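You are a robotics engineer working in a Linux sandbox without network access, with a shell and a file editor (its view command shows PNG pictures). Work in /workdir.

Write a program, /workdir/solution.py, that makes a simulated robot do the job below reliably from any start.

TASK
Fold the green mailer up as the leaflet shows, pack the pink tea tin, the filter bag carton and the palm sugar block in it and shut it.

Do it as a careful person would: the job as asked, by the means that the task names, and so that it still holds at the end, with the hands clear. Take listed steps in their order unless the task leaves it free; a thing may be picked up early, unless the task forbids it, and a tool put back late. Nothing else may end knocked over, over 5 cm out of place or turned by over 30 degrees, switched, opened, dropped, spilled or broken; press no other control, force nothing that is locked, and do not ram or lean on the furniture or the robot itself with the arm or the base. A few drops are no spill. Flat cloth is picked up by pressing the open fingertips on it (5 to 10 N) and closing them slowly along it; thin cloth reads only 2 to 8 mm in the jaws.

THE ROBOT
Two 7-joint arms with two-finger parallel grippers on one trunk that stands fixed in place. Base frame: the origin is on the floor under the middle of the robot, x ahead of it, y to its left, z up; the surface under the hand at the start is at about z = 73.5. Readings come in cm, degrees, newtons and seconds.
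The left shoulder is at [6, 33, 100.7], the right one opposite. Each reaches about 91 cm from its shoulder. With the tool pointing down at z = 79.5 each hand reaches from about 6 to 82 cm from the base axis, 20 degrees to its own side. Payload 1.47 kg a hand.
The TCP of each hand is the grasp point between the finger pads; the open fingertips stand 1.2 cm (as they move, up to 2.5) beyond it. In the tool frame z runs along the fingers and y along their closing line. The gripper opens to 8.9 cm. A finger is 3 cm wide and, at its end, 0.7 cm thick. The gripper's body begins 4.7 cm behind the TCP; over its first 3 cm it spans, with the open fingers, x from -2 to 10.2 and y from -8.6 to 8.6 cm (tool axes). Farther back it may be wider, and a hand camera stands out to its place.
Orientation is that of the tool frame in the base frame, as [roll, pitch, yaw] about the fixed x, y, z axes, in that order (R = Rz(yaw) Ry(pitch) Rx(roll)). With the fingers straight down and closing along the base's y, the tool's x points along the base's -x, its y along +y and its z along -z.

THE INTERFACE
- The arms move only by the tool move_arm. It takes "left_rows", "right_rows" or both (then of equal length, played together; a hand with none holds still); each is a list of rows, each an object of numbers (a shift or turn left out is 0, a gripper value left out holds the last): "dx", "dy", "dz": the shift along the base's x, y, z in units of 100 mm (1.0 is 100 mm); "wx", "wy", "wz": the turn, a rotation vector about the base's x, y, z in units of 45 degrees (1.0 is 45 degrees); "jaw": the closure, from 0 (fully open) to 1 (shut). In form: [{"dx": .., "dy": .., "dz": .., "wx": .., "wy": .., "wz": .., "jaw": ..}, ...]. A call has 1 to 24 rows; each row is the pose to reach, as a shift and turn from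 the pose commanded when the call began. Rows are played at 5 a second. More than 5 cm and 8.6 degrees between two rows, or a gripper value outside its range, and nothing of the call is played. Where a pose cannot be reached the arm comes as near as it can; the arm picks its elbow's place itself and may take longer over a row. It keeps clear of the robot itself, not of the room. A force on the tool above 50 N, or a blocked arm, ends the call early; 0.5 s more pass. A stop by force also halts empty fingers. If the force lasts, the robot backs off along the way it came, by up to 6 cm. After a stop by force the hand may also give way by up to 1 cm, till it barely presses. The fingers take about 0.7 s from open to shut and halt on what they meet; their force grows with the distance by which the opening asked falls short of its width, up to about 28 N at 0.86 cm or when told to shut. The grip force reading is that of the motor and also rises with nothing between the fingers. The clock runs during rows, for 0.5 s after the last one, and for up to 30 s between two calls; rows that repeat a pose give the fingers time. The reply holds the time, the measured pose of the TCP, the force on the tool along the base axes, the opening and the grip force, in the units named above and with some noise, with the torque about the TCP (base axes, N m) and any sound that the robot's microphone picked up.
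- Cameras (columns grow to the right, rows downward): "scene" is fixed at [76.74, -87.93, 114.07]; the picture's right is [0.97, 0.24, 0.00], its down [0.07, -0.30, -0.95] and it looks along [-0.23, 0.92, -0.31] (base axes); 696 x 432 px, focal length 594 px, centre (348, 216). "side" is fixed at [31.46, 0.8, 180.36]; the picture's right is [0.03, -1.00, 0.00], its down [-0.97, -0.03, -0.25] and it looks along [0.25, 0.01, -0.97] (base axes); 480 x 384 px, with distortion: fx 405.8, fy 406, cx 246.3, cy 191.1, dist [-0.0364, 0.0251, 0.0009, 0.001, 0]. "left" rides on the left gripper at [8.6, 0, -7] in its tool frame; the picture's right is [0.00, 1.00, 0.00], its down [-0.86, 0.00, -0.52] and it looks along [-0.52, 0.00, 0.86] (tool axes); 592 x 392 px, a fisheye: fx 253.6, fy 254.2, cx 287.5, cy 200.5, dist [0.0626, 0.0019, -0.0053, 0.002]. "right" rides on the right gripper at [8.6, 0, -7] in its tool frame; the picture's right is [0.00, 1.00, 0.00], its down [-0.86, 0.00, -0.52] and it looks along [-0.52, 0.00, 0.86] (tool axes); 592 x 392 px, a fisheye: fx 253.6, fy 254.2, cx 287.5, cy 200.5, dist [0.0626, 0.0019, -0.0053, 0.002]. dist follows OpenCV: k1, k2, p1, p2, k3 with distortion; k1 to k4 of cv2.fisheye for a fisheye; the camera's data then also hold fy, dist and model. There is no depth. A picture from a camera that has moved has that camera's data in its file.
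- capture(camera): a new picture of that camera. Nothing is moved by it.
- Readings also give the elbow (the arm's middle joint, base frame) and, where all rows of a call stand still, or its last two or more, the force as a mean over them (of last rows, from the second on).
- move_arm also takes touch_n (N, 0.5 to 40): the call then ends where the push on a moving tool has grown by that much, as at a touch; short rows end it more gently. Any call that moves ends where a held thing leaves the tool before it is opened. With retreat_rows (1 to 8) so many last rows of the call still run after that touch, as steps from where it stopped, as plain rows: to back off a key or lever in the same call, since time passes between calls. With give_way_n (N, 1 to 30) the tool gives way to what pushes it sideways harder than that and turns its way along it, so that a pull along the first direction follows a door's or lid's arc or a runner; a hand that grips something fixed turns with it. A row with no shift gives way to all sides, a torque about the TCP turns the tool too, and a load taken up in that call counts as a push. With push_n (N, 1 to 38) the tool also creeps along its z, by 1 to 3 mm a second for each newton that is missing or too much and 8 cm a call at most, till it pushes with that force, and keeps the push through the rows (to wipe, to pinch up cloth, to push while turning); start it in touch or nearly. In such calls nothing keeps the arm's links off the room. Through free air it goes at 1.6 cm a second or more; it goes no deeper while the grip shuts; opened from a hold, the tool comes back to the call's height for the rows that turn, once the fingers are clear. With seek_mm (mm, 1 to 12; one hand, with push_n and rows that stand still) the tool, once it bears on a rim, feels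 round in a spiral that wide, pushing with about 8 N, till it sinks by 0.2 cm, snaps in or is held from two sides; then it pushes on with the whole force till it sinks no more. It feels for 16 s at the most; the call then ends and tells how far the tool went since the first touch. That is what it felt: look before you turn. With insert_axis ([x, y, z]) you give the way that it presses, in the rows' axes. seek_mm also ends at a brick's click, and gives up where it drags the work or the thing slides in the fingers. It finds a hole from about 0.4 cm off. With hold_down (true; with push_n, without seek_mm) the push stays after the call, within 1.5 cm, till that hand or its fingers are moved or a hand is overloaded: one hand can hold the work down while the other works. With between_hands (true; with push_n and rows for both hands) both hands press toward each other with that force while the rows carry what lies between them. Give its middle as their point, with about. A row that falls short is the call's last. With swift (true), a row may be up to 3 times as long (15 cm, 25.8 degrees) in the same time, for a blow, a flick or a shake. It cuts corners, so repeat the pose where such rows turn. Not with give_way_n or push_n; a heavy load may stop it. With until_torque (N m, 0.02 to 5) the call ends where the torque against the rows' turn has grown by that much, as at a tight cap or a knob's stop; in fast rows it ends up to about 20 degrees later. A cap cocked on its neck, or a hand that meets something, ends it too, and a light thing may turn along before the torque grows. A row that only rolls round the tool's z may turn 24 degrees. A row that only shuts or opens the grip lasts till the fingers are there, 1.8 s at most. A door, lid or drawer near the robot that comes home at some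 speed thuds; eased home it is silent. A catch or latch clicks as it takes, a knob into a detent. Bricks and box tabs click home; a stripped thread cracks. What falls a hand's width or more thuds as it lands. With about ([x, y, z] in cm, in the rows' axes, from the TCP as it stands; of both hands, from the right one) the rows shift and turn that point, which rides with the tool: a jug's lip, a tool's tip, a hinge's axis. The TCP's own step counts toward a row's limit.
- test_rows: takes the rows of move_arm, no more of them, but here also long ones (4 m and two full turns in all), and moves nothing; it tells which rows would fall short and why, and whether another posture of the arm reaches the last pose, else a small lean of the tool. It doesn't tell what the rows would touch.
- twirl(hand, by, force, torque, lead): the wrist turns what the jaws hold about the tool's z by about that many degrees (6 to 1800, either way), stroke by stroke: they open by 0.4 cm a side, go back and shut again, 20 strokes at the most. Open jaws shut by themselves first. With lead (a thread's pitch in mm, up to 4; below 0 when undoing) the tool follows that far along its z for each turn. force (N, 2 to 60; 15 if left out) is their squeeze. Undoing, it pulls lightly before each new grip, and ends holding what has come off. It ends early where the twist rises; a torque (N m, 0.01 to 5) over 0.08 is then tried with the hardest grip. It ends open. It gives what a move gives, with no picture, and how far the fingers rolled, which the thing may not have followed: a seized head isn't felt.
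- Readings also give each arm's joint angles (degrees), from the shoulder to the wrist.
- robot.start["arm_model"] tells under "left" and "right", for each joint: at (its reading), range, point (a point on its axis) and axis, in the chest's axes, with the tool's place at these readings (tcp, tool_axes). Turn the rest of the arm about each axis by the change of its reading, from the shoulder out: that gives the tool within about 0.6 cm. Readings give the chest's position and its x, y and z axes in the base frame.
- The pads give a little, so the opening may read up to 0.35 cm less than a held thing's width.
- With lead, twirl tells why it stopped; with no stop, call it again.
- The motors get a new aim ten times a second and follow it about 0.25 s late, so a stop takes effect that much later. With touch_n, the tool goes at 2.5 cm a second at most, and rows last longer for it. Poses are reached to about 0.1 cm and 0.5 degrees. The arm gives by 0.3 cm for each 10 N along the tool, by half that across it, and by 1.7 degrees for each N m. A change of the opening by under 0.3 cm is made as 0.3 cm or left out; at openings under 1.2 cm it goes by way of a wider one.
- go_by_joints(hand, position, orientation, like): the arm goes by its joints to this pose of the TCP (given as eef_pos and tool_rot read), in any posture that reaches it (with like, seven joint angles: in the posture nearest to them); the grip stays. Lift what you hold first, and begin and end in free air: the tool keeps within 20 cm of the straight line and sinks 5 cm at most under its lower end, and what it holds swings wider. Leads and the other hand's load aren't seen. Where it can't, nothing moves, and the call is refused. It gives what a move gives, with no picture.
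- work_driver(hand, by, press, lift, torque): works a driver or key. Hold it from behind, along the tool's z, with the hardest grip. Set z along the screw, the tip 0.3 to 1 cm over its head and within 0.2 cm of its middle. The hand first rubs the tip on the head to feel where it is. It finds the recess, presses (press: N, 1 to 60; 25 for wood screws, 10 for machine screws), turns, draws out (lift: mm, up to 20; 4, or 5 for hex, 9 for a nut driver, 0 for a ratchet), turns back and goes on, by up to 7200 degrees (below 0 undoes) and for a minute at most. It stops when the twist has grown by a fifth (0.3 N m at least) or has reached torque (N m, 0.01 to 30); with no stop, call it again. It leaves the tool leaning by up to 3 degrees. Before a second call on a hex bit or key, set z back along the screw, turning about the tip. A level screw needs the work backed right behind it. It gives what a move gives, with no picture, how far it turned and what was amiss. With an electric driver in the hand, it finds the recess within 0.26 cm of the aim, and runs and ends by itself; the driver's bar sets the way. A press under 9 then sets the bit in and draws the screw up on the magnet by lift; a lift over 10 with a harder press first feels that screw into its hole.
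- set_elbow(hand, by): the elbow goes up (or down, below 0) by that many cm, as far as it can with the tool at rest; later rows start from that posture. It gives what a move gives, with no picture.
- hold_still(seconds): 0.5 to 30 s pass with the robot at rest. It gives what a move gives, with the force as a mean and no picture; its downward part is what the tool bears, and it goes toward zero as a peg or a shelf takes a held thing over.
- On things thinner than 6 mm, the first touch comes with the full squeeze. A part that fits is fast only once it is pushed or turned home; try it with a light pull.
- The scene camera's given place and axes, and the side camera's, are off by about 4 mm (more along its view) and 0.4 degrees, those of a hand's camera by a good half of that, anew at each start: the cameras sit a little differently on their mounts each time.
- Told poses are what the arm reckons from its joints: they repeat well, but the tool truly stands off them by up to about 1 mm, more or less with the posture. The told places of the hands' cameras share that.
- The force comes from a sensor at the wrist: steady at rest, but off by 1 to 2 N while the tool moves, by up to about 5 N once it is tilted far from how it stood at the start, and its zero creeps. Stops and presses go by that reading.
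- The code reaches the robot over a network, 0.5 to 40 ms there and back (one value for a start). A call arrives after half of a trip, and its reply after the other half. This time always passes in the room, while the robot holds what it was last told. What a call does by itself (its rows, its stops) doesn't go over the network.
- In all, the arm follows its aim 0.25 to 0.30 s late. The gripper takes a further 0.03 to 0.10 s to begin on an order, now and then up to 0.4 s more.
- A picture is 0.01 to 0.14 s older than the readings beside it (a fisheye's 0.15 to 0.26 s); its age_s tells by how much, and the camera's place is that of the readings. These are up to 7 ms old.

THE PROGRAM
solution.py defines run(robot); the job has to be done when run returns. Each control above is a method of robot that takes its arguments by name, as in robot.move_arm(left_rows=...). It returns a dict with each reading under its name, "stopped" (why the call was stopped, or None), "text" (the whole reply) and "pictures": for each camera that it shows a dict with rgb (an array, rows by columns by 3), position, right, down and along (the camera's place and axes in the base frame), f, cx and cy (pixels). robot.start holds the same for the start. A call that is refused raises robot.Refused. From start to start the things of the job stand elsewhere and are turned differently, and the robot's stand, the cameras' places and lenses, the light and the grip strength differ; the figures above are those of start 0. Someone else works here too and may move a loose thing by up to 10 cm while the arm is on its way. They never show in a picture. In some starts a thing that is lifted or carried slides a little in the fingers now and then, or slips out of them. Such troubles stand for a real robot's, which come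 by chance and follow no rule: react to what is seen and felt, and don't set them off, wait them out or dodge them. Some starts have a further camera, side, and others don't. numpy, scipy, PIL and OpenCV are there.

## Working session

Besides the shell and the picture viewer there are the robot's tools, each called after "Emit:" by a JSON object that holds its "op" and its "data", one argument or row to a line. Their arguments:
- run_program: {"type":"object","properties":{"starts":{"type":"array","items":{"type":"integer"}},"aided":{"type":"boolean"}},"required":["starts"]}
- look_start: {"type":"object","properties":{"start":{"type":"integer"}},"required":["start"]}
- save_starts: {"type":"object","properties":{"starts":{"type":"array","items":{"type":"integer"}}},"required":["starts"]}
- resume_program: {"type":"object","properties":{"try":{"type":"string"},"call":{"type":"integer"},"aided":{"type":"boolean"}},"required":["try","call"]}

Start 0 reads:
time: 0.0
left_eef_pos: [38.25, 8.4, 105.73]
left_tool_rot: [179.9, 0.1, 179.9]
left_force: [0.0, 0.0, 0.0]
left_moment: [0.0, 0.0, 0.0]
left_opening: 8.88
left_grip_force: 0.1
left_joint angles: [42.1, -14.4, -4.2, 117.0, -1.2, 77.3, -141.7]
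left_elbow: [4.59, 34.82, 130.4]
right_eef_pos: [46.96, -34.05, 105.57]
right_tool_rot: [-180.0, 0.0, 179.9]
right_force: [0.0, 0.0, 0.0]
right_moment: [0.0, 0.0, 0.0]
right_opening: 8.88
right_grip_force: 0.0
right_joint angles: [-61.1, -22.9, 49.7, 115.9, 17.5, 79.8, 163.1]
right_elbow: [5.51, -23.79, 129.0]
chest position: [0.0, -0.02, 100.71]
chest axes: [[1.0, 0.0, 0.0], [0.0, 1.0, 0.0], [0.0, 0.0, 1.0]]
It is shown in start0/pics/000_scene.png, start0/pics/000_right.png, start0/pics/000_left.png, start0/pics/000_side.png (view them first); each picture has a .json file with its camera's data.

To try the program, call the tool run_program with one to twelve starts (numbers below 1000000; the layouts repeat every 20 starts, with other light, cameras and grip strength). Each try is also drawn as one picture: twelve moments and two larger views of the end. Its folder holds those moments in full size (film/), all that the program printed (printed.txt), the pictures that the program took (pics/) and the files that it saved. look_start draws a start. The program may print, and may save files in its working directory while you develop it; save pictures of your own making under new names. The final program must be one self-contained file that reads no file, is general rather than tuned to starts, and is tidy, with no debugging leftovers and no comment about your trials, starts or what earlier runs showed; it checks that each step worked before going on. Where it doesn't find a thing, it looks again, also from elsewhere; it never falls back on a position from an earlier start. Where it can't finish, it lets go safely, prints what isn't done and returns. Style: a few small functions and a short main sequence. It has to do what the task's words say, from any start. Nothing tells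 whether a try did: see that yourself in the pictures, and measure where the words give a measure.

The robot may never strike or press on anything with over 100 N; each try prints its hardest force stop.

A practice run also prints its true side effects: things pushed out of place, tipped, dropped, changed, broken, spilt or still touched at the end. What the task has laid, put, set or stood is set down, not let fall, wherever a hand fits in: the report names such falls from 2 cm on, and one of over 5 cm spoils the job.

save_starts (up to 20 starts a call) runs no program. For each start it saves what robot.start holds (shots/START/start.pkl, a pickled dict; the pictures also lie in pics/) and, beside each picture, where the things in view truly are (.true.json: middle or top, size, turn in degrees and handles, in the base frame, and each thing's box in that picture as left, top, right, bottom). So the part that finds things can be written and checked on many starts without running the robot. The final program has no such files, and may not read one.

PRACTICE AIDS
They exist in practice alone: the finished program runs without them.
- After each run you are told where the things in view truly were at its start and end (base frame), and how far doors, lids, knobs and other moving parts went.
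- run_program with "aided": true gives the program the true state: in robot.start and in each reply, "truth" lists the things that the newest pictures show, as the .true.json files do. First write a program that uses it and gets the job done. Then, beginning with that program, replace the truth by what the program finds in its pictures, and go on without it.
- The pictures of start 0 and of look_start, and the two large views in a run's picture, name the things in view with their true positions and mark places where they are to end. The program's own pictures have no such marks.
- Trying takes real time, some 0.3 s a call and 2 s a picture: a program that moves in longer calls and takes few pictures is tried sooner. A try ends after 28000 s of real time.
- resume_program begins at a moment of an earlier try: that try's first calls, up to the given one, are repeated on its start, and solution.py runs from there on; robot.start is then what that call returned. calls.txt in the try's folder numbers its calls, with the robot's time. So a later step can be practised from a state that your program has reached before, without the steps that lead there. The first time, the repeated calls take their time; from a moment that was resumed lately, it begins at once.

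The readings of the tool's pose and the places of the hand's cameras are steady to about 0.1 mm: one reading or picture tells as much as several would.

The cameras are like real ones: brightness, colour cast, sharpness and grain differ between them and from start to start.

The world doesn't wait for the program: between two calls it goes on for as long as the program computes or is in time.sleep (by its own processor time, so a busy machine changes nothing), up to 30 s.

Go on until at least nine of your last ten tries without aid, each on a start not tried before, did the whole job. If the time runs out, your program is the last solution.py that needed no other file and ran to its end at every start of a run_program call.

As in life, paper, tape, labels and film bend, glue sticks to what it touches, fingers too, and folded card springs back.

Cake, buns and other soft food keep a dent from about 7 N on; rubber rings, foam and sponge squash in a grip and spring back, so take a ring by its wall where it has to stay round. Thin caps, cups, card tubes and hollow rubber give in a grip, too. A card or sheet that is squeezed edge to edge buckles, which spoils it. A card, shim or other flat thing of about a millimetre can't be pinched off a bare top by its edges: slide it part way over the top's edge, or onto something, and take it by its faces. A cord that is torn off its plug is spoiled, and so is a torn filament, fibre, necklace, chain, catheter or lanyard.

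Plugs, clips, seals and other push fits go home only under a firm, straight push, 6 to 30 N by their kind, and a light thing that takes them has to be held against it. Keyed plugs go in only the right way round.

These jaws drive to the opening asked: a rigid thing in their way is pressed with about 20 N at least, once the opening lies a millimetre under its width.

```bash
cd /workdir; ls -laR . | head -60; for f in start0/pics/*.json; do echo $f; cat $f; echo; done; nproc; free -g; python3 -c "import cv2, scipy, numpy; print(cv2.__version__, scipy.__version__, numpy.__version__)"; pip list 2>/dev/null
```

```text
.:
total 16
drwxr-xr-x  4 agent agent 4096 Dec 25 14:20 .
drwxr-xr-x 22 root  root  4096 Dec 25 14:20 ..
drwxr-xr-x  2 agent agent 4096 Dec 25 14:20 pics
drwxr-xr-x  3 agent agent 4096 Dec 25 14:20 start0

./pics:
total 8
drwxr-xr-x 2 agent agent 4096 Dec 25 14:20 .
drwxr-xr-x 4 agent agent 4096 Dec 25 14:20 ..

./start0:
total 12
drwxr-xr-x 3 agent agent 4096 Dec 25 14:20 .
drwxr-xr-x 4 agent agent 4096 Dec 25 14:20 ..
drwxr-xr-x 2 agent agent 4096 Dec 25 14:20 pics

./start0/pics:
total 1336
drwxr-xr-x 2 agent agent   4096 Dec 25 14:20 .
drwxr-xr-x 3 agent agent   4096 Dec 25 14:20 ..
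-rw-r--r-- 1 agent agent    268 Jan  1  1970 000_left.json
-rw-r--r-- 1 agent agent 323043 Jan  1  1970 000_left.png
-rw-r--r-- 1 agent agent    271 Jan  1  1970 000_right.json
-rw-r--r-- 1 agent agent 307921 Jan  1  1970 000_right.png
-rw-r--r-- 1 agent agent    195 Jan  1  1970 000_scene.json
-rw-r--r-- 1 agent agent 405271 Jan  1  1970 000_scene.png
-rw-r--r-- 1 agent agent    271 Jan  1  1970 000_side.json
-rw-r--r-- 1 agent agent 301024 Jan  1  1970 000_side.png
start0/pics/000_left.json
{"position": [29.66, 8.36, 112.76], "right": [0.0022, 1.0, 0.0006], "down": [0.8557, -0.0022, 0.5175], "along": [0.5175, -0.0006, -0.8557], "f": 253.6, "cx": 287.5, "cy": 200.5, "fy": 254.2, "dist": [0.0626, 0.0019, -0.0053, 0.002], "model": "fisheye", "age_s": 0.217}
start0/pics/000_right.json
{"position": [38.34, -34.03, 112.68], "right": [0.0027, 1.0, -0.0009], "down": [0.8561, -0.0019, 0.5168], "along": [0.5168, -0.0021, -0.8561], "f": 253.6, "cx": 287.5, "cy": 200.5, "fy": 254.2, "dist": [0.0626, 0.0019, -0.0053, 0.002], "model": "fisheye", "age_s": 0.216}
start0/pics/000_scene.json
{"position": [76.74, -87.93, 114.07], "right": [0.9705, 0.2412, 0.0], "down": [0.0737, -0.2967, -0.9521], "along": [-0.2296, 0.924, -0.3057], "f": 593.5, "cx": 348.0, "cy": 216.0, "age_s": 0.111}
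start0/pics/000_side.json
{"position": [31.46, 0.8, 180.36], "right": [0.0319, -0.9995, 0.0], "down": [-0.9686, -0.0309, -0.2468], "along": [0.2467, 0.0079, -0.9691], "f": 405.8, "cx": 246.3, "cy": 191.1, "fy": 406.0, "dist": [-0.0364, 0.0251, 0.0009, 0.001, 0], "model": "radial", "age_s": 0.057}
2
               total        used        free      shared  buff/cache   available
Mem:               3           0           3           0           0           3
Swap:              0           0           0
4.12.0 1.16.1 2.3.5
```

View /workdir/start0/pics/000_scene.png

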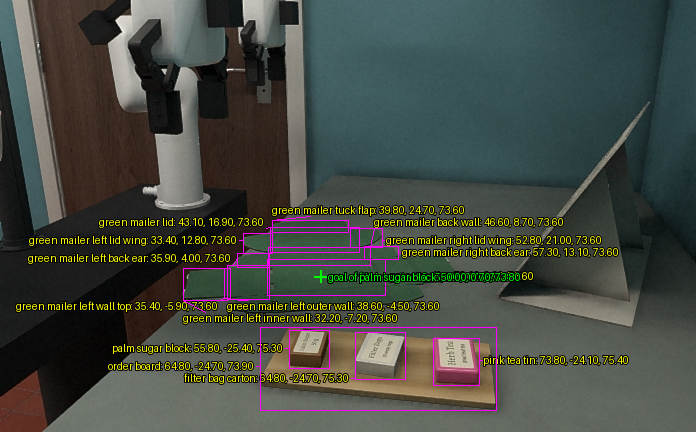

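View /workdir/start0/pics/000_side.png

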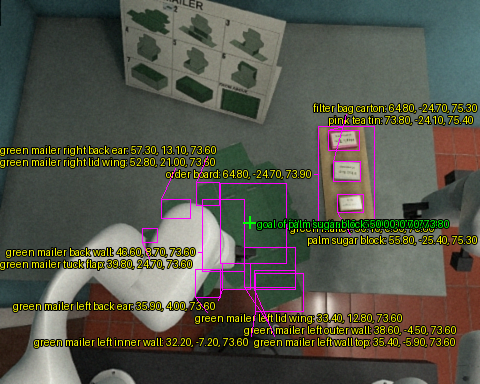

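View /workdir/start0/pics/000_left.png

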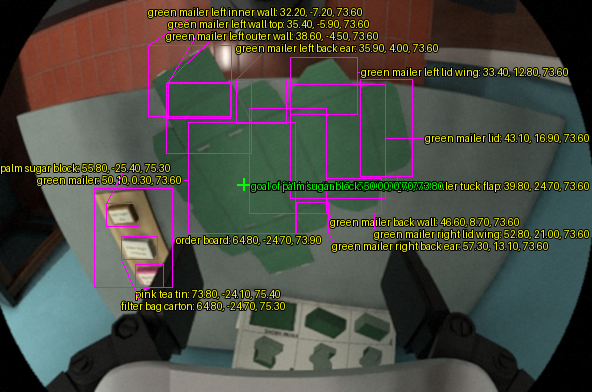

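View /workdir/start0/pics/000_right.png

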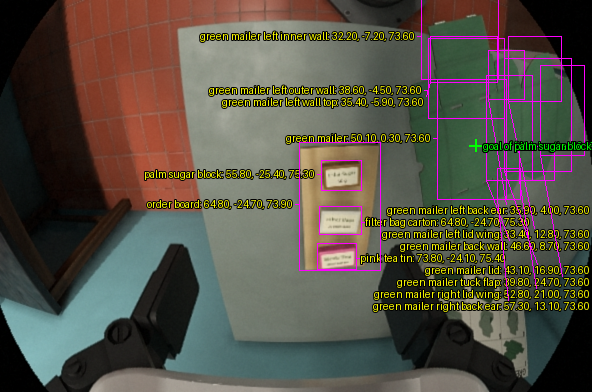

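Emit:
{"op": "save_starts", "data": {
  "starts": [0,1,2,3,4,5,6,7,8,9,10,11,12,13,14,15,16,17,18,19]
}}

```text
shots/0: start.pkl, pics/000_scene.true.json, pics/000_right.true.json, pics/000_left.true.json, pics/000_side.true.json
shots/1: start.pkl, pics/000_scene.true.json, pics/000_right.true.json, pics/000_left.true.json, pics/000_side.true.json
shots/2: start.pkl, pics/000_scene.true.json, pics/000_right.true.json, pics/000_left.true.json, pics/000_side.true.json
shots/3: start.pkl, pics/000_scene.true.json, pics/000_right.true.json, pics/000_left.true.json, pics/000_side.true.json
shots/4: start.pkl, pics/000_scene.true.json, pics/000_right.true.json, pics/000_left.true.json, pics/000_side.true.json
shots/5: start.pkl, pics/000_scene.true.json, pics/000_right.true.json, pics/000_left.true.json, pics/000_side.true.json
shots/6: start.pkl, pics/000_scene.true.json, pics/000_right.true.json, pics/000_left.true.json, pics/000_side.true.json
shots/7: start.pkl, pics/000_scene.true.json, pics/000_right.true.json, pics/000_left.true.json, pics/000_side.true.json
shots/8: start.pkl, pics/000_scene.true.json, pics/000_right.true.json, pics/000_left.true.json, pics/000_side.true.json
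shots/9: start.pkl, pics/000_scene.true.json, pics/000_right.true.json, pics/000_left.true.json, pics/000_side.true.json
shots/10: start.pkl, pics/000_scene.true.json, pics/000_right.true.json, pics/000_left.true.json, pics/000_side.true.json
shots/11: start.pkl, pics/000_scene.true.json, pics/000_right.true.json, pics/000_left.true.json, pics/000_side.true.json
shots/12: start.pkl, pics/000_scene.true.json, pics/000_right.true.json, pics/000_left.true.json, pics/000_side.true.json
shots/13: start.pkl, pics/000_scene.true.json, pics/000_right.true.json, pics/000_left.true.json, pics/000_side.true.json
shots/14: start.pkl, pics/000_scene.true.json, pics/000_right.true.json, pics/000_left.true.json, pics/000_side.true.json
shots/15: start.pkl, pics/000_scene.true.json, pics/000_right.true.json, pics/000_left.true.json, pics/000_side.true.json
shots/16: start.pkl, pics/000_scene.true.json, pics/000_right.true.json, pics/000_left.true.json, pics/000_side.true.json
shots/17: start.pkl, pics/000_scene.true.json, pics/000_right.true.json, pics/000_left.true.json, pics/000_side.true.json
shots/18: start.pkl, pics/000_scene.true.json, pics/000_right.true.json, pics/000_left.true.json, pics/000_side.true.json
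shots/19: start.pkl, pics/000_scene.true.json, pics/000_right.true.json, pics/000_left.true.json, pics/000_side.true.json
```

```bash
cd /workdir; ls shots/0 shots/0/pics; cat shots/0/pics/000_left.true.json; echo; python3 -c "
import pickle
d=pickle.load(open('shots/0/start.pkl','rb'))
for k,v in d.items():
    if k=='pictures':
        for c,p in v.items(): print(c,{a:(b if a!='rgb' else b.shape) for a,b in p.items()})
    else: print(k,v)
"
```

```text
shots/0:
pics
start.pkl

shots/0/pics:
000_left.json
000_left.png
000_left.true.json
000_right.json
000_right.png
000_right.true.json
000_scene.json
000_scene.png
000_scene.true.json
000_side.json
000_side.png
000_side.true.json
{"time_s": 0.0, "things": [{"name": "green mailer", "centre": [50.1, 0.3, 73.6], "size": [18.6, 11.8, 0.3], "yaw": 23.0, "tilt": 0, "foot_top_z": [73.5, 73.8], "box": [188, 122, 295, 233]}, {"name": "pink tea tin", "centre": [73.8, -24.1, 75.4], "size": [7.5, 5.0, 2.0], "yaw": 98.0, "tilt": 0, "foot_top_z": [74.4, 76.4], "box": [135, 264, 163, 287]}, {"name": "green mailer inside", "top": [50.0, 0.7, 73.8], "size": [14.2, 9.1], "yaw": 23.0}, {"name": "filter bag carton", "centre": [64.8, -24.7, 75.3], "size": [7.0, 4.8, 1.8], "yaw": 89.0, "tilt": 0, "foot_top_z": [74.4, 76.2], "box": [121, 236, 157, 259]}, {"name": "palm sugar block", "centre": [55.8, -25.4, 75.3], "size": [6.0, 4.0, 1.8], "yaw": 97.0, "tilt": 0, "foot_top_z": [74.4, 76.2], "box": [106, 203, 139, 226]}, {"name": "green mailer left back ear", "centre": [35.9, 4.0, 73.6], "handles": [[34.2, 2.9, 73.6]], "moves": "turns", "axis": [-0.39, 0.92, 0.0], "pivot": [38.3, 5.2, 73.6], "now": 0.0, "shut_open": [90.0, 0.0], "box": [236, 79, 286, 123]}, {"name": "green mailer left lid wing", "centre": [33.4, 12.8, 73.6], "handles": [[30.8,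 13.1, 73.6]], "moves": "turns", "axis": [-0.39, 0.92, 0.0], "pivot": [35.6, 13.5, 73.6], "now": 0.0, "shut_open": [90.0, 0.0], "box": [290, 57, 357, 114]}, {"name": "green mailer back wall", "centre": [46.6, 8.7, 73.6], "moves": "turns", "axis": [0.92, 0.39, 0.0], "pivot": [47.8, 5.8, 73.6], "now": -0.0, "shut_open": [90.0, 0.0], "box": [249, 108, 326, 213]}, {"name": "green mailer lid", "centre": [43.1, 16.9, 73.6], "moves": "turns", "axis": [0.92, 0.39, 0.0], "pivot": [45.4, 11.6, 73.6], "now": -0.0, "shut_open": [90.0, 0.0], "box": [290, 84, 385, 198]}, {"name": "green mailer left outer wall", "centre": [38.6, -4.5, 73.6], "moves": "turns", "axis": [-0.39, 0.92, 0.0], "pivot": [41.5, -3.3, 73.6], "now": -0.0, "shut_open": [90.0, 0.0], "box": [166, 83, 251, 153]}, {"name": "green mailer left wall top", "centre": [35.4, -5.9, 73.6], "moves": "turns", "axis": [-0.39, 0.92, 0.0], "pivot": [35.7, -5.7, 73.6], "now": -0.0, "shut_open": [90.0, 0.0], "box": [168, 82, 230, 118]}, {"name": "green mailer tuck flap", "centre": [39.8, 24.7, 73.6], "handles": [[39.0, 26.6, 73.6]], "moves": "turns", "axis": [0.92, 0.39, 0.0], "pivot": [40.9, 22.1, 73.6], "now": -0.0, "shut_open": [90.0, 0.0], "box": [360, 79, 412, 176]}, {"name": "green mailer left inner wall", "centre": [32.2, -7.2, 73.6], "handles": [[30.1, -8.1, 73.6]], "moves": "turns", "axis": [-0.39, 0.92, 0.0], "pivot": [35.1, -6.0, 73.6], "now": -0.0, "shut_open": [90.0, 0.0], "box": [148, 45, 231, 116]}, {"name": "order board", "centre": [64.8, -24.7, 73.9], "size": [13.0, 27.0, 0.9], "yaw": 94.0, "tilt": 0, "foot_top_z": [73.5, 74.4], "box": [94, 188, 172, 287]}, {"name": "green mailer right lid wing", "centre": [52.8, 21.0, 73.6], "handles": [[54.4, 23.0, 73.6]], "moves": "turns", "axis": [0.39, -0.92, 0.0], "pivot": [50.7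, 19.9, 73.6], "now": 0.0, "shut_open": [90.0, 0.0], "box": [326, 178, 381, 213]}, {"name": "green mailer right back ear", "centre": [57.3, 13.1, 73.6], "handles": [[59.4, 13.5, 73.6]], "moves": "turns", "axis": [0.39, -0.92, 0.0], "pivot": [54.8, 12.3, 73.6], "now": 0.0, "shut_open": [90.0, 0.0], "box": [296, 202, 328, 233]}]}
stopped None
text time: 0.0
left_eef_pos: [38.25, 8.4, 105.73]
left_tool_rot: [179.9, 0.1, 179.9]
left_force: [0.0, 0.0, 0.0]
left_moment: [0.0, 0.0, 0.0]
left_opening: 8.88
left_grip_force: 0.1
left_joint angles: [42.1, -14.4, -4.2, 117.0, -1.2, 77.3, -141.7]
left_elbow: [4.59, 34.82, 130.4]
right_eef_pos: [46.96, -34.05, 105.57]
right_tool_rot: [-180.0, 0.0, 179.9]
right_force: [0.0, 0.0, 0.0]
right_moment: [0.0, 0.0, 0.0]
right_opening: 8.88
right_grip_force: 0.0
right_joint angles: [-61.1, -22.9, 49.7, 115.9, 17.5, 79.8, 163.1]
right_elbow: [5.51, -23.79, 129.0]
chest position: [0.0, -0.02, 100.71]
chest axes: [[1.0, 0.0, 0.0], [0.0, 1.0, 0.0], [0.0, 0.0, 1.0]]
time 0.0
left_eef_pos [38.25, 8.4, 105.73]
left_tool_rot [179.9, 0.1, 179.9]
left_force [0.0, 0.0, 0.0]
left_moment [0.0, 0.0, 0.0]
left_opening 8.88
left_grip_force 0.1
left_joint angles [42.1, -14.4, -4.2, 117.0, -1.2, 77.3, -141.7]
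left_elbow [4.59, 34.82, 130.4]
right_eef_pos [46.96, -34.05, 105.57]
right_tool_rot [-180.0, 0.0, 179.9]
right_force [0.0, 0.0, 0.0]
right_moment [0.0, 0.0, 0.0]
right_opening 8.88
right_grip_force 0.0
right_joint angles [-61.1, -22.9, 49.7, 115.9, 17.5, 79.8, 163.1]
right_elbow [5.51, -23.79, 129.0]
chest position [0.0, -0.02, 100.71]
chest axes [[1.0, 0.0, 0.0], [0.0, 1.0, 0.0], [0.0, 0.0, 1.0]]
scene {'position': array([ 76.74, -87.93, 114.07]), 'right': array([0.9705, 0.2412, 0.    ]), 'down': array([ 0.0737, -0.2967, -0.9521]), 'along': array([-0.2296,  0.924 , -0.3057]), 'f': 593.5, 'cx': 348.0, 'cy': 216.0, 'age_s': 0.111, 'rgb': (432, 696, 3)}
right {'position': array([ 38.34, -34.03, 112.68]), 'right': array([ 2.7e-03,  1.0e+00, -9.0e-04]), 'down': array([ 0.8561, -0.0019,  0.5168]), 'along': array([ 0.5168, -0.0021, -0.8561]), 'f': 253.6, 'cx': 287.5, 'cy': 200.5, 'fy': 254.2, 'dist': array([ 0.0626,  0.0019, -0.0053,  0.002 ]), 'model': 'fisheye', 'age_s': 0.216, 'rgb': (392, 592, 3)}
left {'position': array([ 29.66,   8.36, 112.76]), 'right': array([2.2e-03, 1.0e+00, 6.0e-04]), 'down': array([ 0.8557, -0.0022,  0.5175]), 'along': array([ 5.175e-01, -6.000e-04, -8.557e-01]), 'f': 253.6, 'cx': 287.5, 'cy': 200.5, 'fy': 254.2, 'dist': array([ 0.0626,  0.0019, -0.0053,  0.002 ]), 'model': 'fisheye', 'age_s': 0.217, 'rgb': (392, 592, 3)}
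side {'position': array([ 31.46,   0.8 , 180.36]), 'right': array([ 0.0319, -0.9995,  0.    ]), 'down': array([-0.9686, -0.0309, -0.2468]), 'along': array([ 0.2467,  0.0079, -0.9691]), 'f': 405.8, 'cx': 246.3, 'cy': 191.1, 'fy': 406.0, 'dist': array([-0.0364,  0.0251,  0.0009,  0.001 ,  0.    ]), 'model': 'radial', 'age_s': 0.057, 'rgb': (384, 480, 3)}
arm_model {'left': {'at': [42.14, -14.35, -4.15, 117.04, -1.16, 77.27, -141.73], 'range': [[-175.0, 175.0], [-116.0, 118.0], [-175.0, 175.0], [-3.0, 181.0], [-175.0, 175.0], [-95.0, 178.0], [-175.0, 175.0]], 'point': [[6.0, 33.0, 0.0], [6.0, 33.0, 0.0], [0.61, 37.87, 28.39], [4.63, 34.75, 29.68], [32.26, 13.08, 29.7], [32.26, 13.08, 29.7], [38.23, 8.37, 20.0]], 'axis': [[0.0, 0.0, -1.0], [0.6709, 0.7415, 0.0], [0.1838, -0.1663, -0.9688], [0.6171, 0.7866, -0.0179], [-0.765, 0.6052, 0.2202], [0.6207, 0.784, 0.0017], [-0.0013, -0.0012, 1.0]], 'slides': [False, False, False, False, False, False, False], 'tcp': [38.25, 8.39, 5.02], 'tool_axes': [[-1.0, 0.0017, -0.0013], [0.0017, 1.0, 0.0012], [0.0013, 0.0012, -1.0]]}, 'right': {'at': [-61.13, -22.91, 49.65, 115.93, 17.55, 79.84, 163.12], 'range': [[-175.0, 175.0], [-116.0, 118.0], [-175.0, 175.0], [-3.0, 181.0], [-175.0, 175.0], [-95.0, 178.0], [-175.0, 175.0]], 'point': [[6.0, -33.0, 0.0], [6.0, -33.0, 0.0], [0.49, -23.01, 26.99], [5.51, -23.82, 28.31], [39.68, -31.83, 29.55], [39.68, -31.83, 29.55], [46.95, -34.05, 19.85]], 'axis': [[0.0, 0.0, 1.0], [0.8757, 0.4828, 0.0], [-0.1879, 0.3409, 0.9211], [0.228, 0.9274, -0.2967], [0.9413, -0.2878, -0.1762], [0.2924, 0.9563, 0.0001], [0.0002, 0.0, -1.0]], 'slides': [False, False, False, False, False, False, False], 'tcp': [46.95, -34.05, 4.87], 'tool_axes': [[-1.0, 0.0022, -0.0002], [0.0022, 1.0, 0.0], [0.0002, 0.0, -1.0]]}}
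```

```bash
cd /workdir; cat > dump.py <<'E'
import json,glob,pickle,numpy as np
for s in range(20):
    T={}
    for f in glob.glob(f'shots/{s}/pics/*.true.json'):
        for t in json.load(open(f))['things']: T[t['name']]=t
    d=pickle.load(open(f'shots/{s}/start.pkl','rb'))
    print('==',s,d['left_eef_pos'],d['left_tool_rot'],d['right_eef_pos'],d['right_tool_rot'],d['chest position'],list(d['pictures']))
    for n,t in T.items():
        if 'size' in t: print('   ',n,t.get('centre',t.get('top')),t['size'],t['yaw'])
    print('    parts',[n.replace('green mailer ','') for n,t in T.items() if 'size' not in t])
E
python3 dump.py
python3 -c "
from PIL import Image
for c in ['side','left','scene']:
    ims=[Image.open(f'shots/{s}/pics/000_{c}.png') for s in range(20)]
    w,h=ims[0].size
    for k in range(2):
        M=Image.new('RGB',(w*4,h*3))
        for i,im in enumerate(ims[k*12:k*12+12]): M.paste(im,((i%4)*w,(i//4)*h))
        M.save(f'/tmp/m_{c}{k}.png')
"
```

```text
== 0 [38.25, 8.4, 105.73] [179.9, 0.1, 179.9] [46.96, -34.05, 105.57] [-180.0, 0.0, 179.9] [0.0, -0.02, 100.71] ['scene', 'right', 'left', 'side']
    green mailer [50.1, 0.3, 73.6] [18.6, 11.8, 0.3] 23.0
    pink tea tin [73.8, -24.1, 75.4] [7.5, 5.0, 2.0] 98.0
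    green mailer inside [50.0, 0.7, 73.8] [14.2, 9.1] 23.0
    filter bag carton [64.8, -24.7, 75.3] [7.0, 4.8, 1.8] 89.0
    palm sugar block [55.8, -25.4, 75.3] [6.0, 4.0, 1.8] 97.0
    order board [64.8, -24.7, 73.9] [13.0, 27.0, 0.9] 94.0
    parts ['left back ear', 'left lid wing', 'back wall', 'lid', 'left outer wall', 'left wall top', 'tuck flap', 'left inner wall', 'right lid wing', 'right back ear']
== 1 [44.62, 12.27, 101.4] [179.9, 0.0, 180.0] [47.33, -32.27, 98.44] [180.0, 0.0, -180.0] [-0.0, -0.01, 100.69] ['scene', 'right', 'left', 'side']
    green mailer [43.9, 12.2, 73.6] [18.6, 11.8, 0.3] -126.0
    pink tea tin [61.8, -27.3, 75.4] [7.5, 5.0, 2.0] 61.0
    green mailer inside [44.2, 12.0, 73.8] [14.2, 9.1] -126.0
    filter bag carton [54.2, -22.4, 75.3] [7.0, 4.8, 1.8] 52.0
    palm sugar block [46.6, -17.6, 75.3] [6.0, 4.0, 1.8] 60.0
    order board [54.2, -22.4, 73.9] [13.0, 27.0, 0.9] 57.0
    parts ['back wall', 'front wall', 'left outer wall', 'right outer wall', 'left back ear', 'right back ear', 'left front ear', 'right front ear', 'left wall top', 'right wall top']
== 2 [44.56, 12.48, 104.91] [179.9, -0.1, 179.9] [55.07, -30.47, 100.2] [-180.0, 0.1, 179.9] [0.01, 0.0, 100.71] ['scene', 'right', 'left', 'side']
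    green mailer [48.7, 16.5, 73.6] [18.6, 11.8, 0.3] -83.0
    pink tea tin [64.9, -24.9, 75.4] [7.5, 5.0, 2.0] 68.0
    green mailer inside [49.1, 16.6, 73.8] [14.2, 9.1] -83.0
    filter bag carton [56.8, -20.9, 75.3] [7.0, 4.8, 1.8] 59.0
    palm sugar block [48.8, -16.9, 75.3] [6.0, 4.0, 1.8] 67.0
    order board [56.8, -20.9, 73.9] [13.0, 27.0, 0.9] 64.0
    parts ['front wall', 'right front ear', 'right outer wall', 'right wall top', 'back wall', 'left front ear', 'right back ear', 'right inner wall', 'left outer wall', 'left wall top']
== 3 [44.94, 11.25, 102.7] [180.0, 0.0, -179.9] [48.69, -25.78, 101.37] [-180.0, 0.0, 179.9] [-0.01, 0.0, 100.71] ['scene', 'right', 'left', 'side']
    green mailer [40.2, 10.9, 73.6] [18.6, 11.8, 0.3] -47.0
    pink tea tin [54.0, -26.8, 75.4] [7.5, 5.0, 2.0] -98.0
    green mailer inside [40.5, 11.2, 73.8] [14.2, 9.1] -47.0
    filter bag carton [62.8, -28.6, 75.3] [7.0, 4.8, 1.8] -107.0
    palm sugar block [71.6, -30.4, 75.3] [6.0, 4.0, 1.8] -99.0
    order board [62.8, -28.6, 73.9] [13.0, 27.0, 0.9] -102.0
    parts ['back wall', 'right back ear', 'right outer wall', 'front wall', 'right wall top', 'lid', 'right front ear', 'left back ear', 'left outer wall', 'right lid wing']
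== 4 [45.12, 30.41, 102.95] [-179.9, 0.0, 179.8] [53.71, -18.87, 97.85] [180.0, 0.0, -180.0] [0.02, 0.0, 100.7] ['scene', 'right', 'left', 'side']
    green mailer [42.5, 24.2, 73.6] [18.6, 11.8, 0.3] -121.0
    pink tea tin [34.9, -12.1, 75.4] [7.5, 5.0, 2.0] -83.0
    green mailer inside [42.8, 24.0, 73.8] [14.2, 9.1] -121.0
    filter bag carton [43.9, -11.7, 75.3] [7.0, 4.8, 1.8] -92.0
    palm sugar block [52.9, -11.3, 75.3] [6.0, 4.0, 1.8] -84.0
    order board [43.9, -11.7, 73.9] [13.0, 27.0, 0.9] -87.0
    parts ['left outer wall', 'left front ear', 'left wall top', 'front wall', 'left back ear', 'back wall', 'left inner wall', 'right lid wing', 'right outer wall', 'left lid wing']
== 5 [45.43, 8.98, 98.26] [-180.0, -0.1, -179.9] [37.73, -26.82, 107.76] [179.9, 0.1, 179.9] [-0.01, -0.01, 100.69] ['scene', 'right', 'left', 'side']
    green mailer [47.3, 8.8, 73.6] [18.6, 11.8, 0.3] -111.0
    pink tea tin [69.1, -17.5, 75.4] [7.5, 5.0, 2.0] 171.0
    green mailer inside [47.7, 8.6, 73.8] [14.2, 9.1] -111.0
    filter bag carton [67.1, -26.3, 75.3] [7.0, 4.8, 1.8] 162.0
    palm sugar block [65.2, -35.0, 75.3] [6.0, 4.0, 1.8] 170.0
    parts ['front wall', 'back wall', 'right outer wall', 'right front ear', 'left outer wall', 'left front ear', 'right back ear', 'right wall top', 'left back ear', 'left wall top', 'right inner wall']
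== 6 [46.72, 25.89, 97.78] [180.0, 0.1, -180.0] [43.74, -15.16, 98.86] [180.0, 0.0, 179.9] [-0.01, -0.01, 100.7] ['scene', 'right', 'left', 'side']
    green mailer [64.3, 13.6, 73.6] [18.6, 11.8, 0.3] 10.0
    pink tea tin [67.3, -7.5, 75.4] [7.5, 5.0, 2.0] 124.0
    green mailer inside [64.2, 14.0, 73.8] [14.2, 9.1] 10.0
    filter bag carton [59.5, -12.0, 75.3] [7.0, 4.8, 1.8] 115.0
    palm sugar block [51.7, -16.5, 75.3] [6.0, 4.0, 1.8] 123.0
    order board [59.5, -12.0, 73.9] [13.0, 27.0, 0.9] 120.0
    parts ['left lid wing', 'left back ear', 'left wall top', 'left outer wall', 'lid', 'left inner wall', 'back wall', 'tuck flap', 'left front ear', 'right lid wing']
== 7 [40.38, 22.57, 107.81] [-180.0, 0.0, -180.0] [48.38, -21.25, 98.28] [180.0, 0.0, 179.9] [-0.02, -0.01, 100.72] ['scene', 'right', 'left', 'side']
    green mailer [44.1, 19.6, 73.6] [18.6, 11.8, 0.3] -127.0
    pink tea tin [43.1, -18.3, 75.4] [7.5, 5.0, 2.0] -80.0
    green mailer inside [44.4, 19.4, 73.8] [14.2, 9.1] -127.0
    filter bag carton [52.1, -17.4, 75.3] [7.0, 4.8, 1.8] -89.0
    palm sugar block [61.0, -16.5, 75.3] [6.0, 4.0, 1.8] -81.0
    order board [52.1, -17.4, 73.9] [13.0, 27.0, 0.9] -84.0
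    parts ['right lid wing', 'front wall', 'right back ear', 'left front ear', 'right front ear', 'left outer wall', 'right outer wall', 'back wall', 'left wall top', 'right wall top']
== 8 [53.66, 9.37, 100.45] [-180.0, 0.0, -180.0] [36.89, -27.9, 107.84] [180.0, 0.0, 179.9] [-0.0, 0.01, 100.7] ['scene', 'right', 'left', 'side']
    green mailer [57.3, 7.3, 73.6] [18.6, 11.8, 0.3] 7.0
    pink tea tin [66.8, -26.2, 75.4] [7.5, 5.0, 2.0] 89.0
    green mailer inside [57.3, 7.7, 73.8] [14.2, 9.1] 7.0
    filter bag carton [57.8, -25.4, 75.3] [7.0, 4.8, 1.8] 80.0
    palm sugar block [48.8, -24.6, 75.3] [6.0, 4.0, 1.8] 88.0
    parts ['back wall', 'left outer wall', 'left back ear', 'front wall', 'left wall top', 'left front ear', 'lid', 'right outer wall', 'left inner wall', 'right back ear', 'left lid wing']
== 9 [41.84, 19.78, 107.68] [-180.0, -0.1, -179.9] [43.04, -17.02, 105.95] [-180.0, 0.1, 179.9] [-0.0, 0.02, 100.7] ['scene', 'right', 'left', 'side']
    green mailer [58.9, 20.8, 73.6] [18.6, 11.8, 0.3] -62.0
    pink tea tin [66.2, -11.4, 75.4] [7.5, 5.0, 2.0] -179.0
    green mailer inside [59.2, 21.0, 73.8] [14.2, 9.1] -62.0
    filter bag carton [65.8, -20.3, 75.3] [7.0, 4.8, 1.8] 172.0
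    palm sugar block [65.4, -29.3, 75.3] [6.0, 4.0, 1.8] -180.0
    order board [65.8, -20.3, 73.9] [13.0, 27.0, 0.9] 177.0
    parts ['left front ear', 'front wall', 'left outer wall', 'left wall top', 'left inner wall', 'right front ear', 'left back ear', 'right outer wall', 'back wall', 'right wall top']
== 10 [42.66, 32.12, 105.39] [180.0, 0.0, 179.9] [56.22, -8.94, 99.91] [-180.0, 0.0, 180.0] [0.01, -0.0, 100.71] ['scene', 'right', 'left', 'side']
    green mailer [44.9, 34.2, 73.6] [18.6, 11.8, 0.3] -133.0
    pink tea tin [61.7, -3.6, 75.4] [7.5, 5.0, 2.0] 163.0
    green mailer inside [45.2, 34.0, 73.8] [14.2, 9.1] -133.0
    filter bag carton [58.5, -12.0, 75.3] [7.0, 4.8, 1.8] 154.0
    palm sugar block [55.3, -20.5, 75.3] [6.0, 4.0, 1.8] 162.0
    order board [58.5, -12.0, 73.9] [13.0, 27.0, 0.9] 159.0
    parts ['front wall', 'right outer wall', 'back wall', 'right front ear', 'right back ear', 'right wall top', 'left outer wall', 'right lid wing', 'right inner wall', 'left front ear']
== 11 [39.07, 24.79, 105.81] [180.0, 0.0, 180.0] [42.6, -18.12, 106.1] [180.0, 0.1, 179.9] [0.02, -0.0, 100.71] ['scene', 'right', 'left', 'side']
    green mailer [60.5, 26.4, 73.6] [18.6, 11.8, 0.3] -99.0
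    pink tea tin [56.9, -26.9, 75.4] [7.5, 5.0, 2.0] 3.0
    green mailer inside [60.9, 26.3, 73.8] [14.2, 9.1] -99.0
    filter bag carton [57.1, -17.9, 75.3] [7.0, 4.8, 1.8] -6.0
    palm sugar block [57.3, -8.9, 75.3] [6.0, 4.0, 1.8] 2.0
    order board [57.1, -17.9, 73.9] [13.0, 27.0, 0.9] -1.0
    parts ['front wall', 'right front ear', 'left front ear', 'right outer wall', 'right wall top', 'right inner wall', 'left outer wall', 'left wall top', 'back wall', 'right back ear']
== 12 [44.29, 13.35, 104.76] [180.0, 0.0, 179.9] [40.7, -21.94, 107.88] [180.0, 0.0, 180.0] [0.0, -0.01, 100.69] ['scene', 'right', 'left', 'side']
    green mailer [49.6, 13.2, 73.6] [18.6, 11.8, 0.3] 67.0
    pink tea tin [60.2, -12.9, 75.4] [7.5, 5.0, 2.0] -179.0
    green mailer inside [49.2, 13.4, 73.8] [14.2, 9.1] 67.0
    filter bag carton [59.7, -21.8, 75.3] [7.0, 4.8, 1.8] 172.0
    palm sugar block [59.2, -30.8, 75.3] [6.0, 4.0, 1.8] 180.0
    parts ['back wall', 'left back ear', 'left outer wall', 'lid', 'front wall', 'right back ear', 'left wall top', 'right outer wall', 'left lid wing', 'left front ear', 'right lid wing']
== 13 [37.99, 9.53, 106.37] [-180.0, 0.0, 179.9] [41.05, -21.44, 107.26] [179.5, 0.1, 179.7] [0.0, -0.0, 100.71] ['scene', 'right', 'left', 'side']
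    green mailer [46.3, 15.0, 73.6] [18.6, 11.8, 0.3] -79.0
    pink tea tin [64.9, -21.4, 75.4] [7.5, 5.0, 2.0] 125.0
    green mailer inside [46.7, 15.1, 73.8] [14.2, 9.1] -79.0
    filter bag carton [57.1, -26.0, 75.3] [7.0, 4.8, 1.8] 116.0
    palm sugar block [49.4, -30.6, 75.3] [6.0, 4.0, 1.8] 124.0
    order board [57.1, -26.0, 73.9] [13.0, 27.0, 0.9] 121.0
    parts ['front wall', 'right front ear', 'right outer wall', 'right wall top', 'left front ear', 'right inner wall', 'back wall', 'left outer wall', 'right back ear', 'left wall top']
== 14 [44.81, 11.55, 102.86] [180.0, 0.1, 179.9] [37.0, -27.78, 107.85] [-180.0, 0.1, 179.9] [0.01, -0.02, 100.69] ['scene', 'right', 'left', 'side']
    green mailer [56.7, 8.7, 73.6] [18.6, 11.8, 0.3] -4.0
    pink tea tin [52.9, -27.1, 75.4] [7.5, 5.0, 2.0] -98.0
    green mailer inside [56.8, 9.1, 73.8] [14.2, 9.1] -4.0
    filter bag carton [61.7, -28.9, 75.3] [7.0, 4.8, 1.8] -107.0
    palm sugar block [70.5, -30.8, 75.3] [6.0, 4.0, 1.8] -99.0
    parts ['left outer wall', 'left wall top', 'left back ear', 'left inner wall', 'left front ear', 'back wall', 'left lid wing', 'front wall', 'lid', 'right outer wall', 'right back ear']
== 15 [47.61, 31.6, 101.52] [180.0, 0.0, -180.0] [60.27, -19.88, 97.03] [179.9, 0.0, 179.9] [-0.0, 0.02, 100.7] ['scene', 'right', 'left', 'side']
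    green mailer [40.8, 27.4, 73.6] [18.6, 11.8, 0.3] -155.0
    pink tea tin [64.4, -21.6, 75.4] [7.5, 5.0, 2.0] 57.0
    green mailer inside [40.9, 27.0, 73.8] [14.2, 9.1] -155.0
    filter bag carton [57.3, -16.1, 75.3] [7.0, 4.8, 1.8] 48.0
    palm sugar block [50.2, -10.7, 75.3] [6.0, 4.0, 1.8] 56.0
    order board [57.3, -16.1, 73.9] [13.0, 27.0, 0.9] 53.0
    parts ['left outer wall', 'left wall top', 'left front ear', 'left back ear', 'front wall', 'left inner wall', 'back wall', 'left lid wing', 'tuck flap', 'right outer wall']
== 16 [36.77, 13.49, 107.52] [-179.9, 0.0, 180.0] [54.15, -23.22, 98.14] [180.0, 0.0, -180.0] [-0.0, 0.01, 100.7] ['scene', 'right', 'left', 'side']
    green mailer [50.2, 12.3, 73.6] [18.6, 11.8, 0.3] 1.0
    pink tea tin [57.5, -29.0, 75.4] [7.5, 5.0, 2.0] 13.0
    green mailer inside [50.2, 12.7, 73.8] [14.2, 9.1] 1.0
    filter bag carton [56.1, -20.1, 75.3] [7.0, 4.8, 1.8] 4.0
    palm sugar block [54.7, -11.2, 75.3] [6.0, 4.0, 1.8] 12.0
    order board [56.1, -20.1, 73.9] [13.0, 27.0, 0.9] 9.0
    parts ['left outer wall', 'left wall top', 'left inner wall', 'left back ear', 'left front ear', 'front wall', 'back wall', 'right front ear', 'left lid wing', 'lid']
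== 17 [44.72, 12.03, 99.46] [-180.0, 0.0, 180.0] [39.25, -24.53, 107.91] [179.9, 0.2, 179.9] [0.01, -0.01, 100.71] ['scene', 'right', 'left', 'side']
    green mailer [57.2, 8.1, 73.6] [18.6, 11.8, 0.3] -132.0
    pink tea tin [52.8, -23.8, 75.4] [7.5, 5.0, 2.0] -101.0
    green mailer inside [57.5, 7.8, 73.8] [14.2, 9.1] -132.0
    filter bag carton [61.5, -26.1, 75.3] [7.0, 4.8, 1.8] -110.0
    palm sugar block [70.2, -28.5, 75.3] [6.0, 4.0, 1.8] -102.0
    parts ['front wall', 'right front ear', 'right outer wall', 'right wall top', 'left front ear', 'right inner wall', 'left outer wall', 'back wall', 'right back ear', 'left wall top', 'left back ear']
== 18 [49.04, 21.02, 99.8] [-180.0, 0.0, 179.9] [42.53, -18.33, 105.99] [180.0, 0.1, 179.9] [-0.0, -0.01, 100.71] ['scene', 'right', 'left', 'side']
    green mailer [56.0, 22.9, 73.6] [18.6, 11.8, 0.3] -58.0
    pink tea tin [58.8, -12.5, 75.4] [7.5, 5.0, 2.0] 141.0
    green mailer inside [56.4, 23.1, 73.8] [14.2, 9.1] -58.0
    filter bag carton [52.7, -19.2, 75.3] [7.0, 4.8, 1.8] 132.0
    palm sugar block [46.7, -25.8, 75.3] [6.0, 4.0, 1.8] 140.0
    parts ['front wall', 'left front ear', 'left outer wall', 'right front ear', 'left wall top', 'back wall', 'right outer wall', 'left back ear', 'left inner wall', 'right wall top', 'right back ear']
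== 19 [45.07, 28.07, 97.65] [-180.0, 0.0, 180.0] [42.92, -17.27, 104.81] [-180.0, 0.1, 180.0] [-0.0, 0.01, 100.69] ['scene', 'right', 'left', 'side']
    green mailer [41.4, 22.1, 73.6] [18.6, 11.8, 0.3] -40.0
    pink tea tin [62.0, -19.5, 75.4] [7.5, 5.0, 2.0] -13.0
    green mailer inside [41.7, 22.4, 73.8] [14.2, 9.1] -40.0
    filter bag carton [64.7, -10.9, 75.3] [7.0, 4.8, 1.8] -22.0
    palm sugar block [67.3, -2.3, 75.3] [6.0, 4.0, 1.8] -14.0
    parts ['back wall', 'left back ear', 'lid', 'right back ear', 'left outer wall', 'left lid wing', 'right outer wall', 'front wall', 'right lid wing', 'left wall top', 'right wall top']
```

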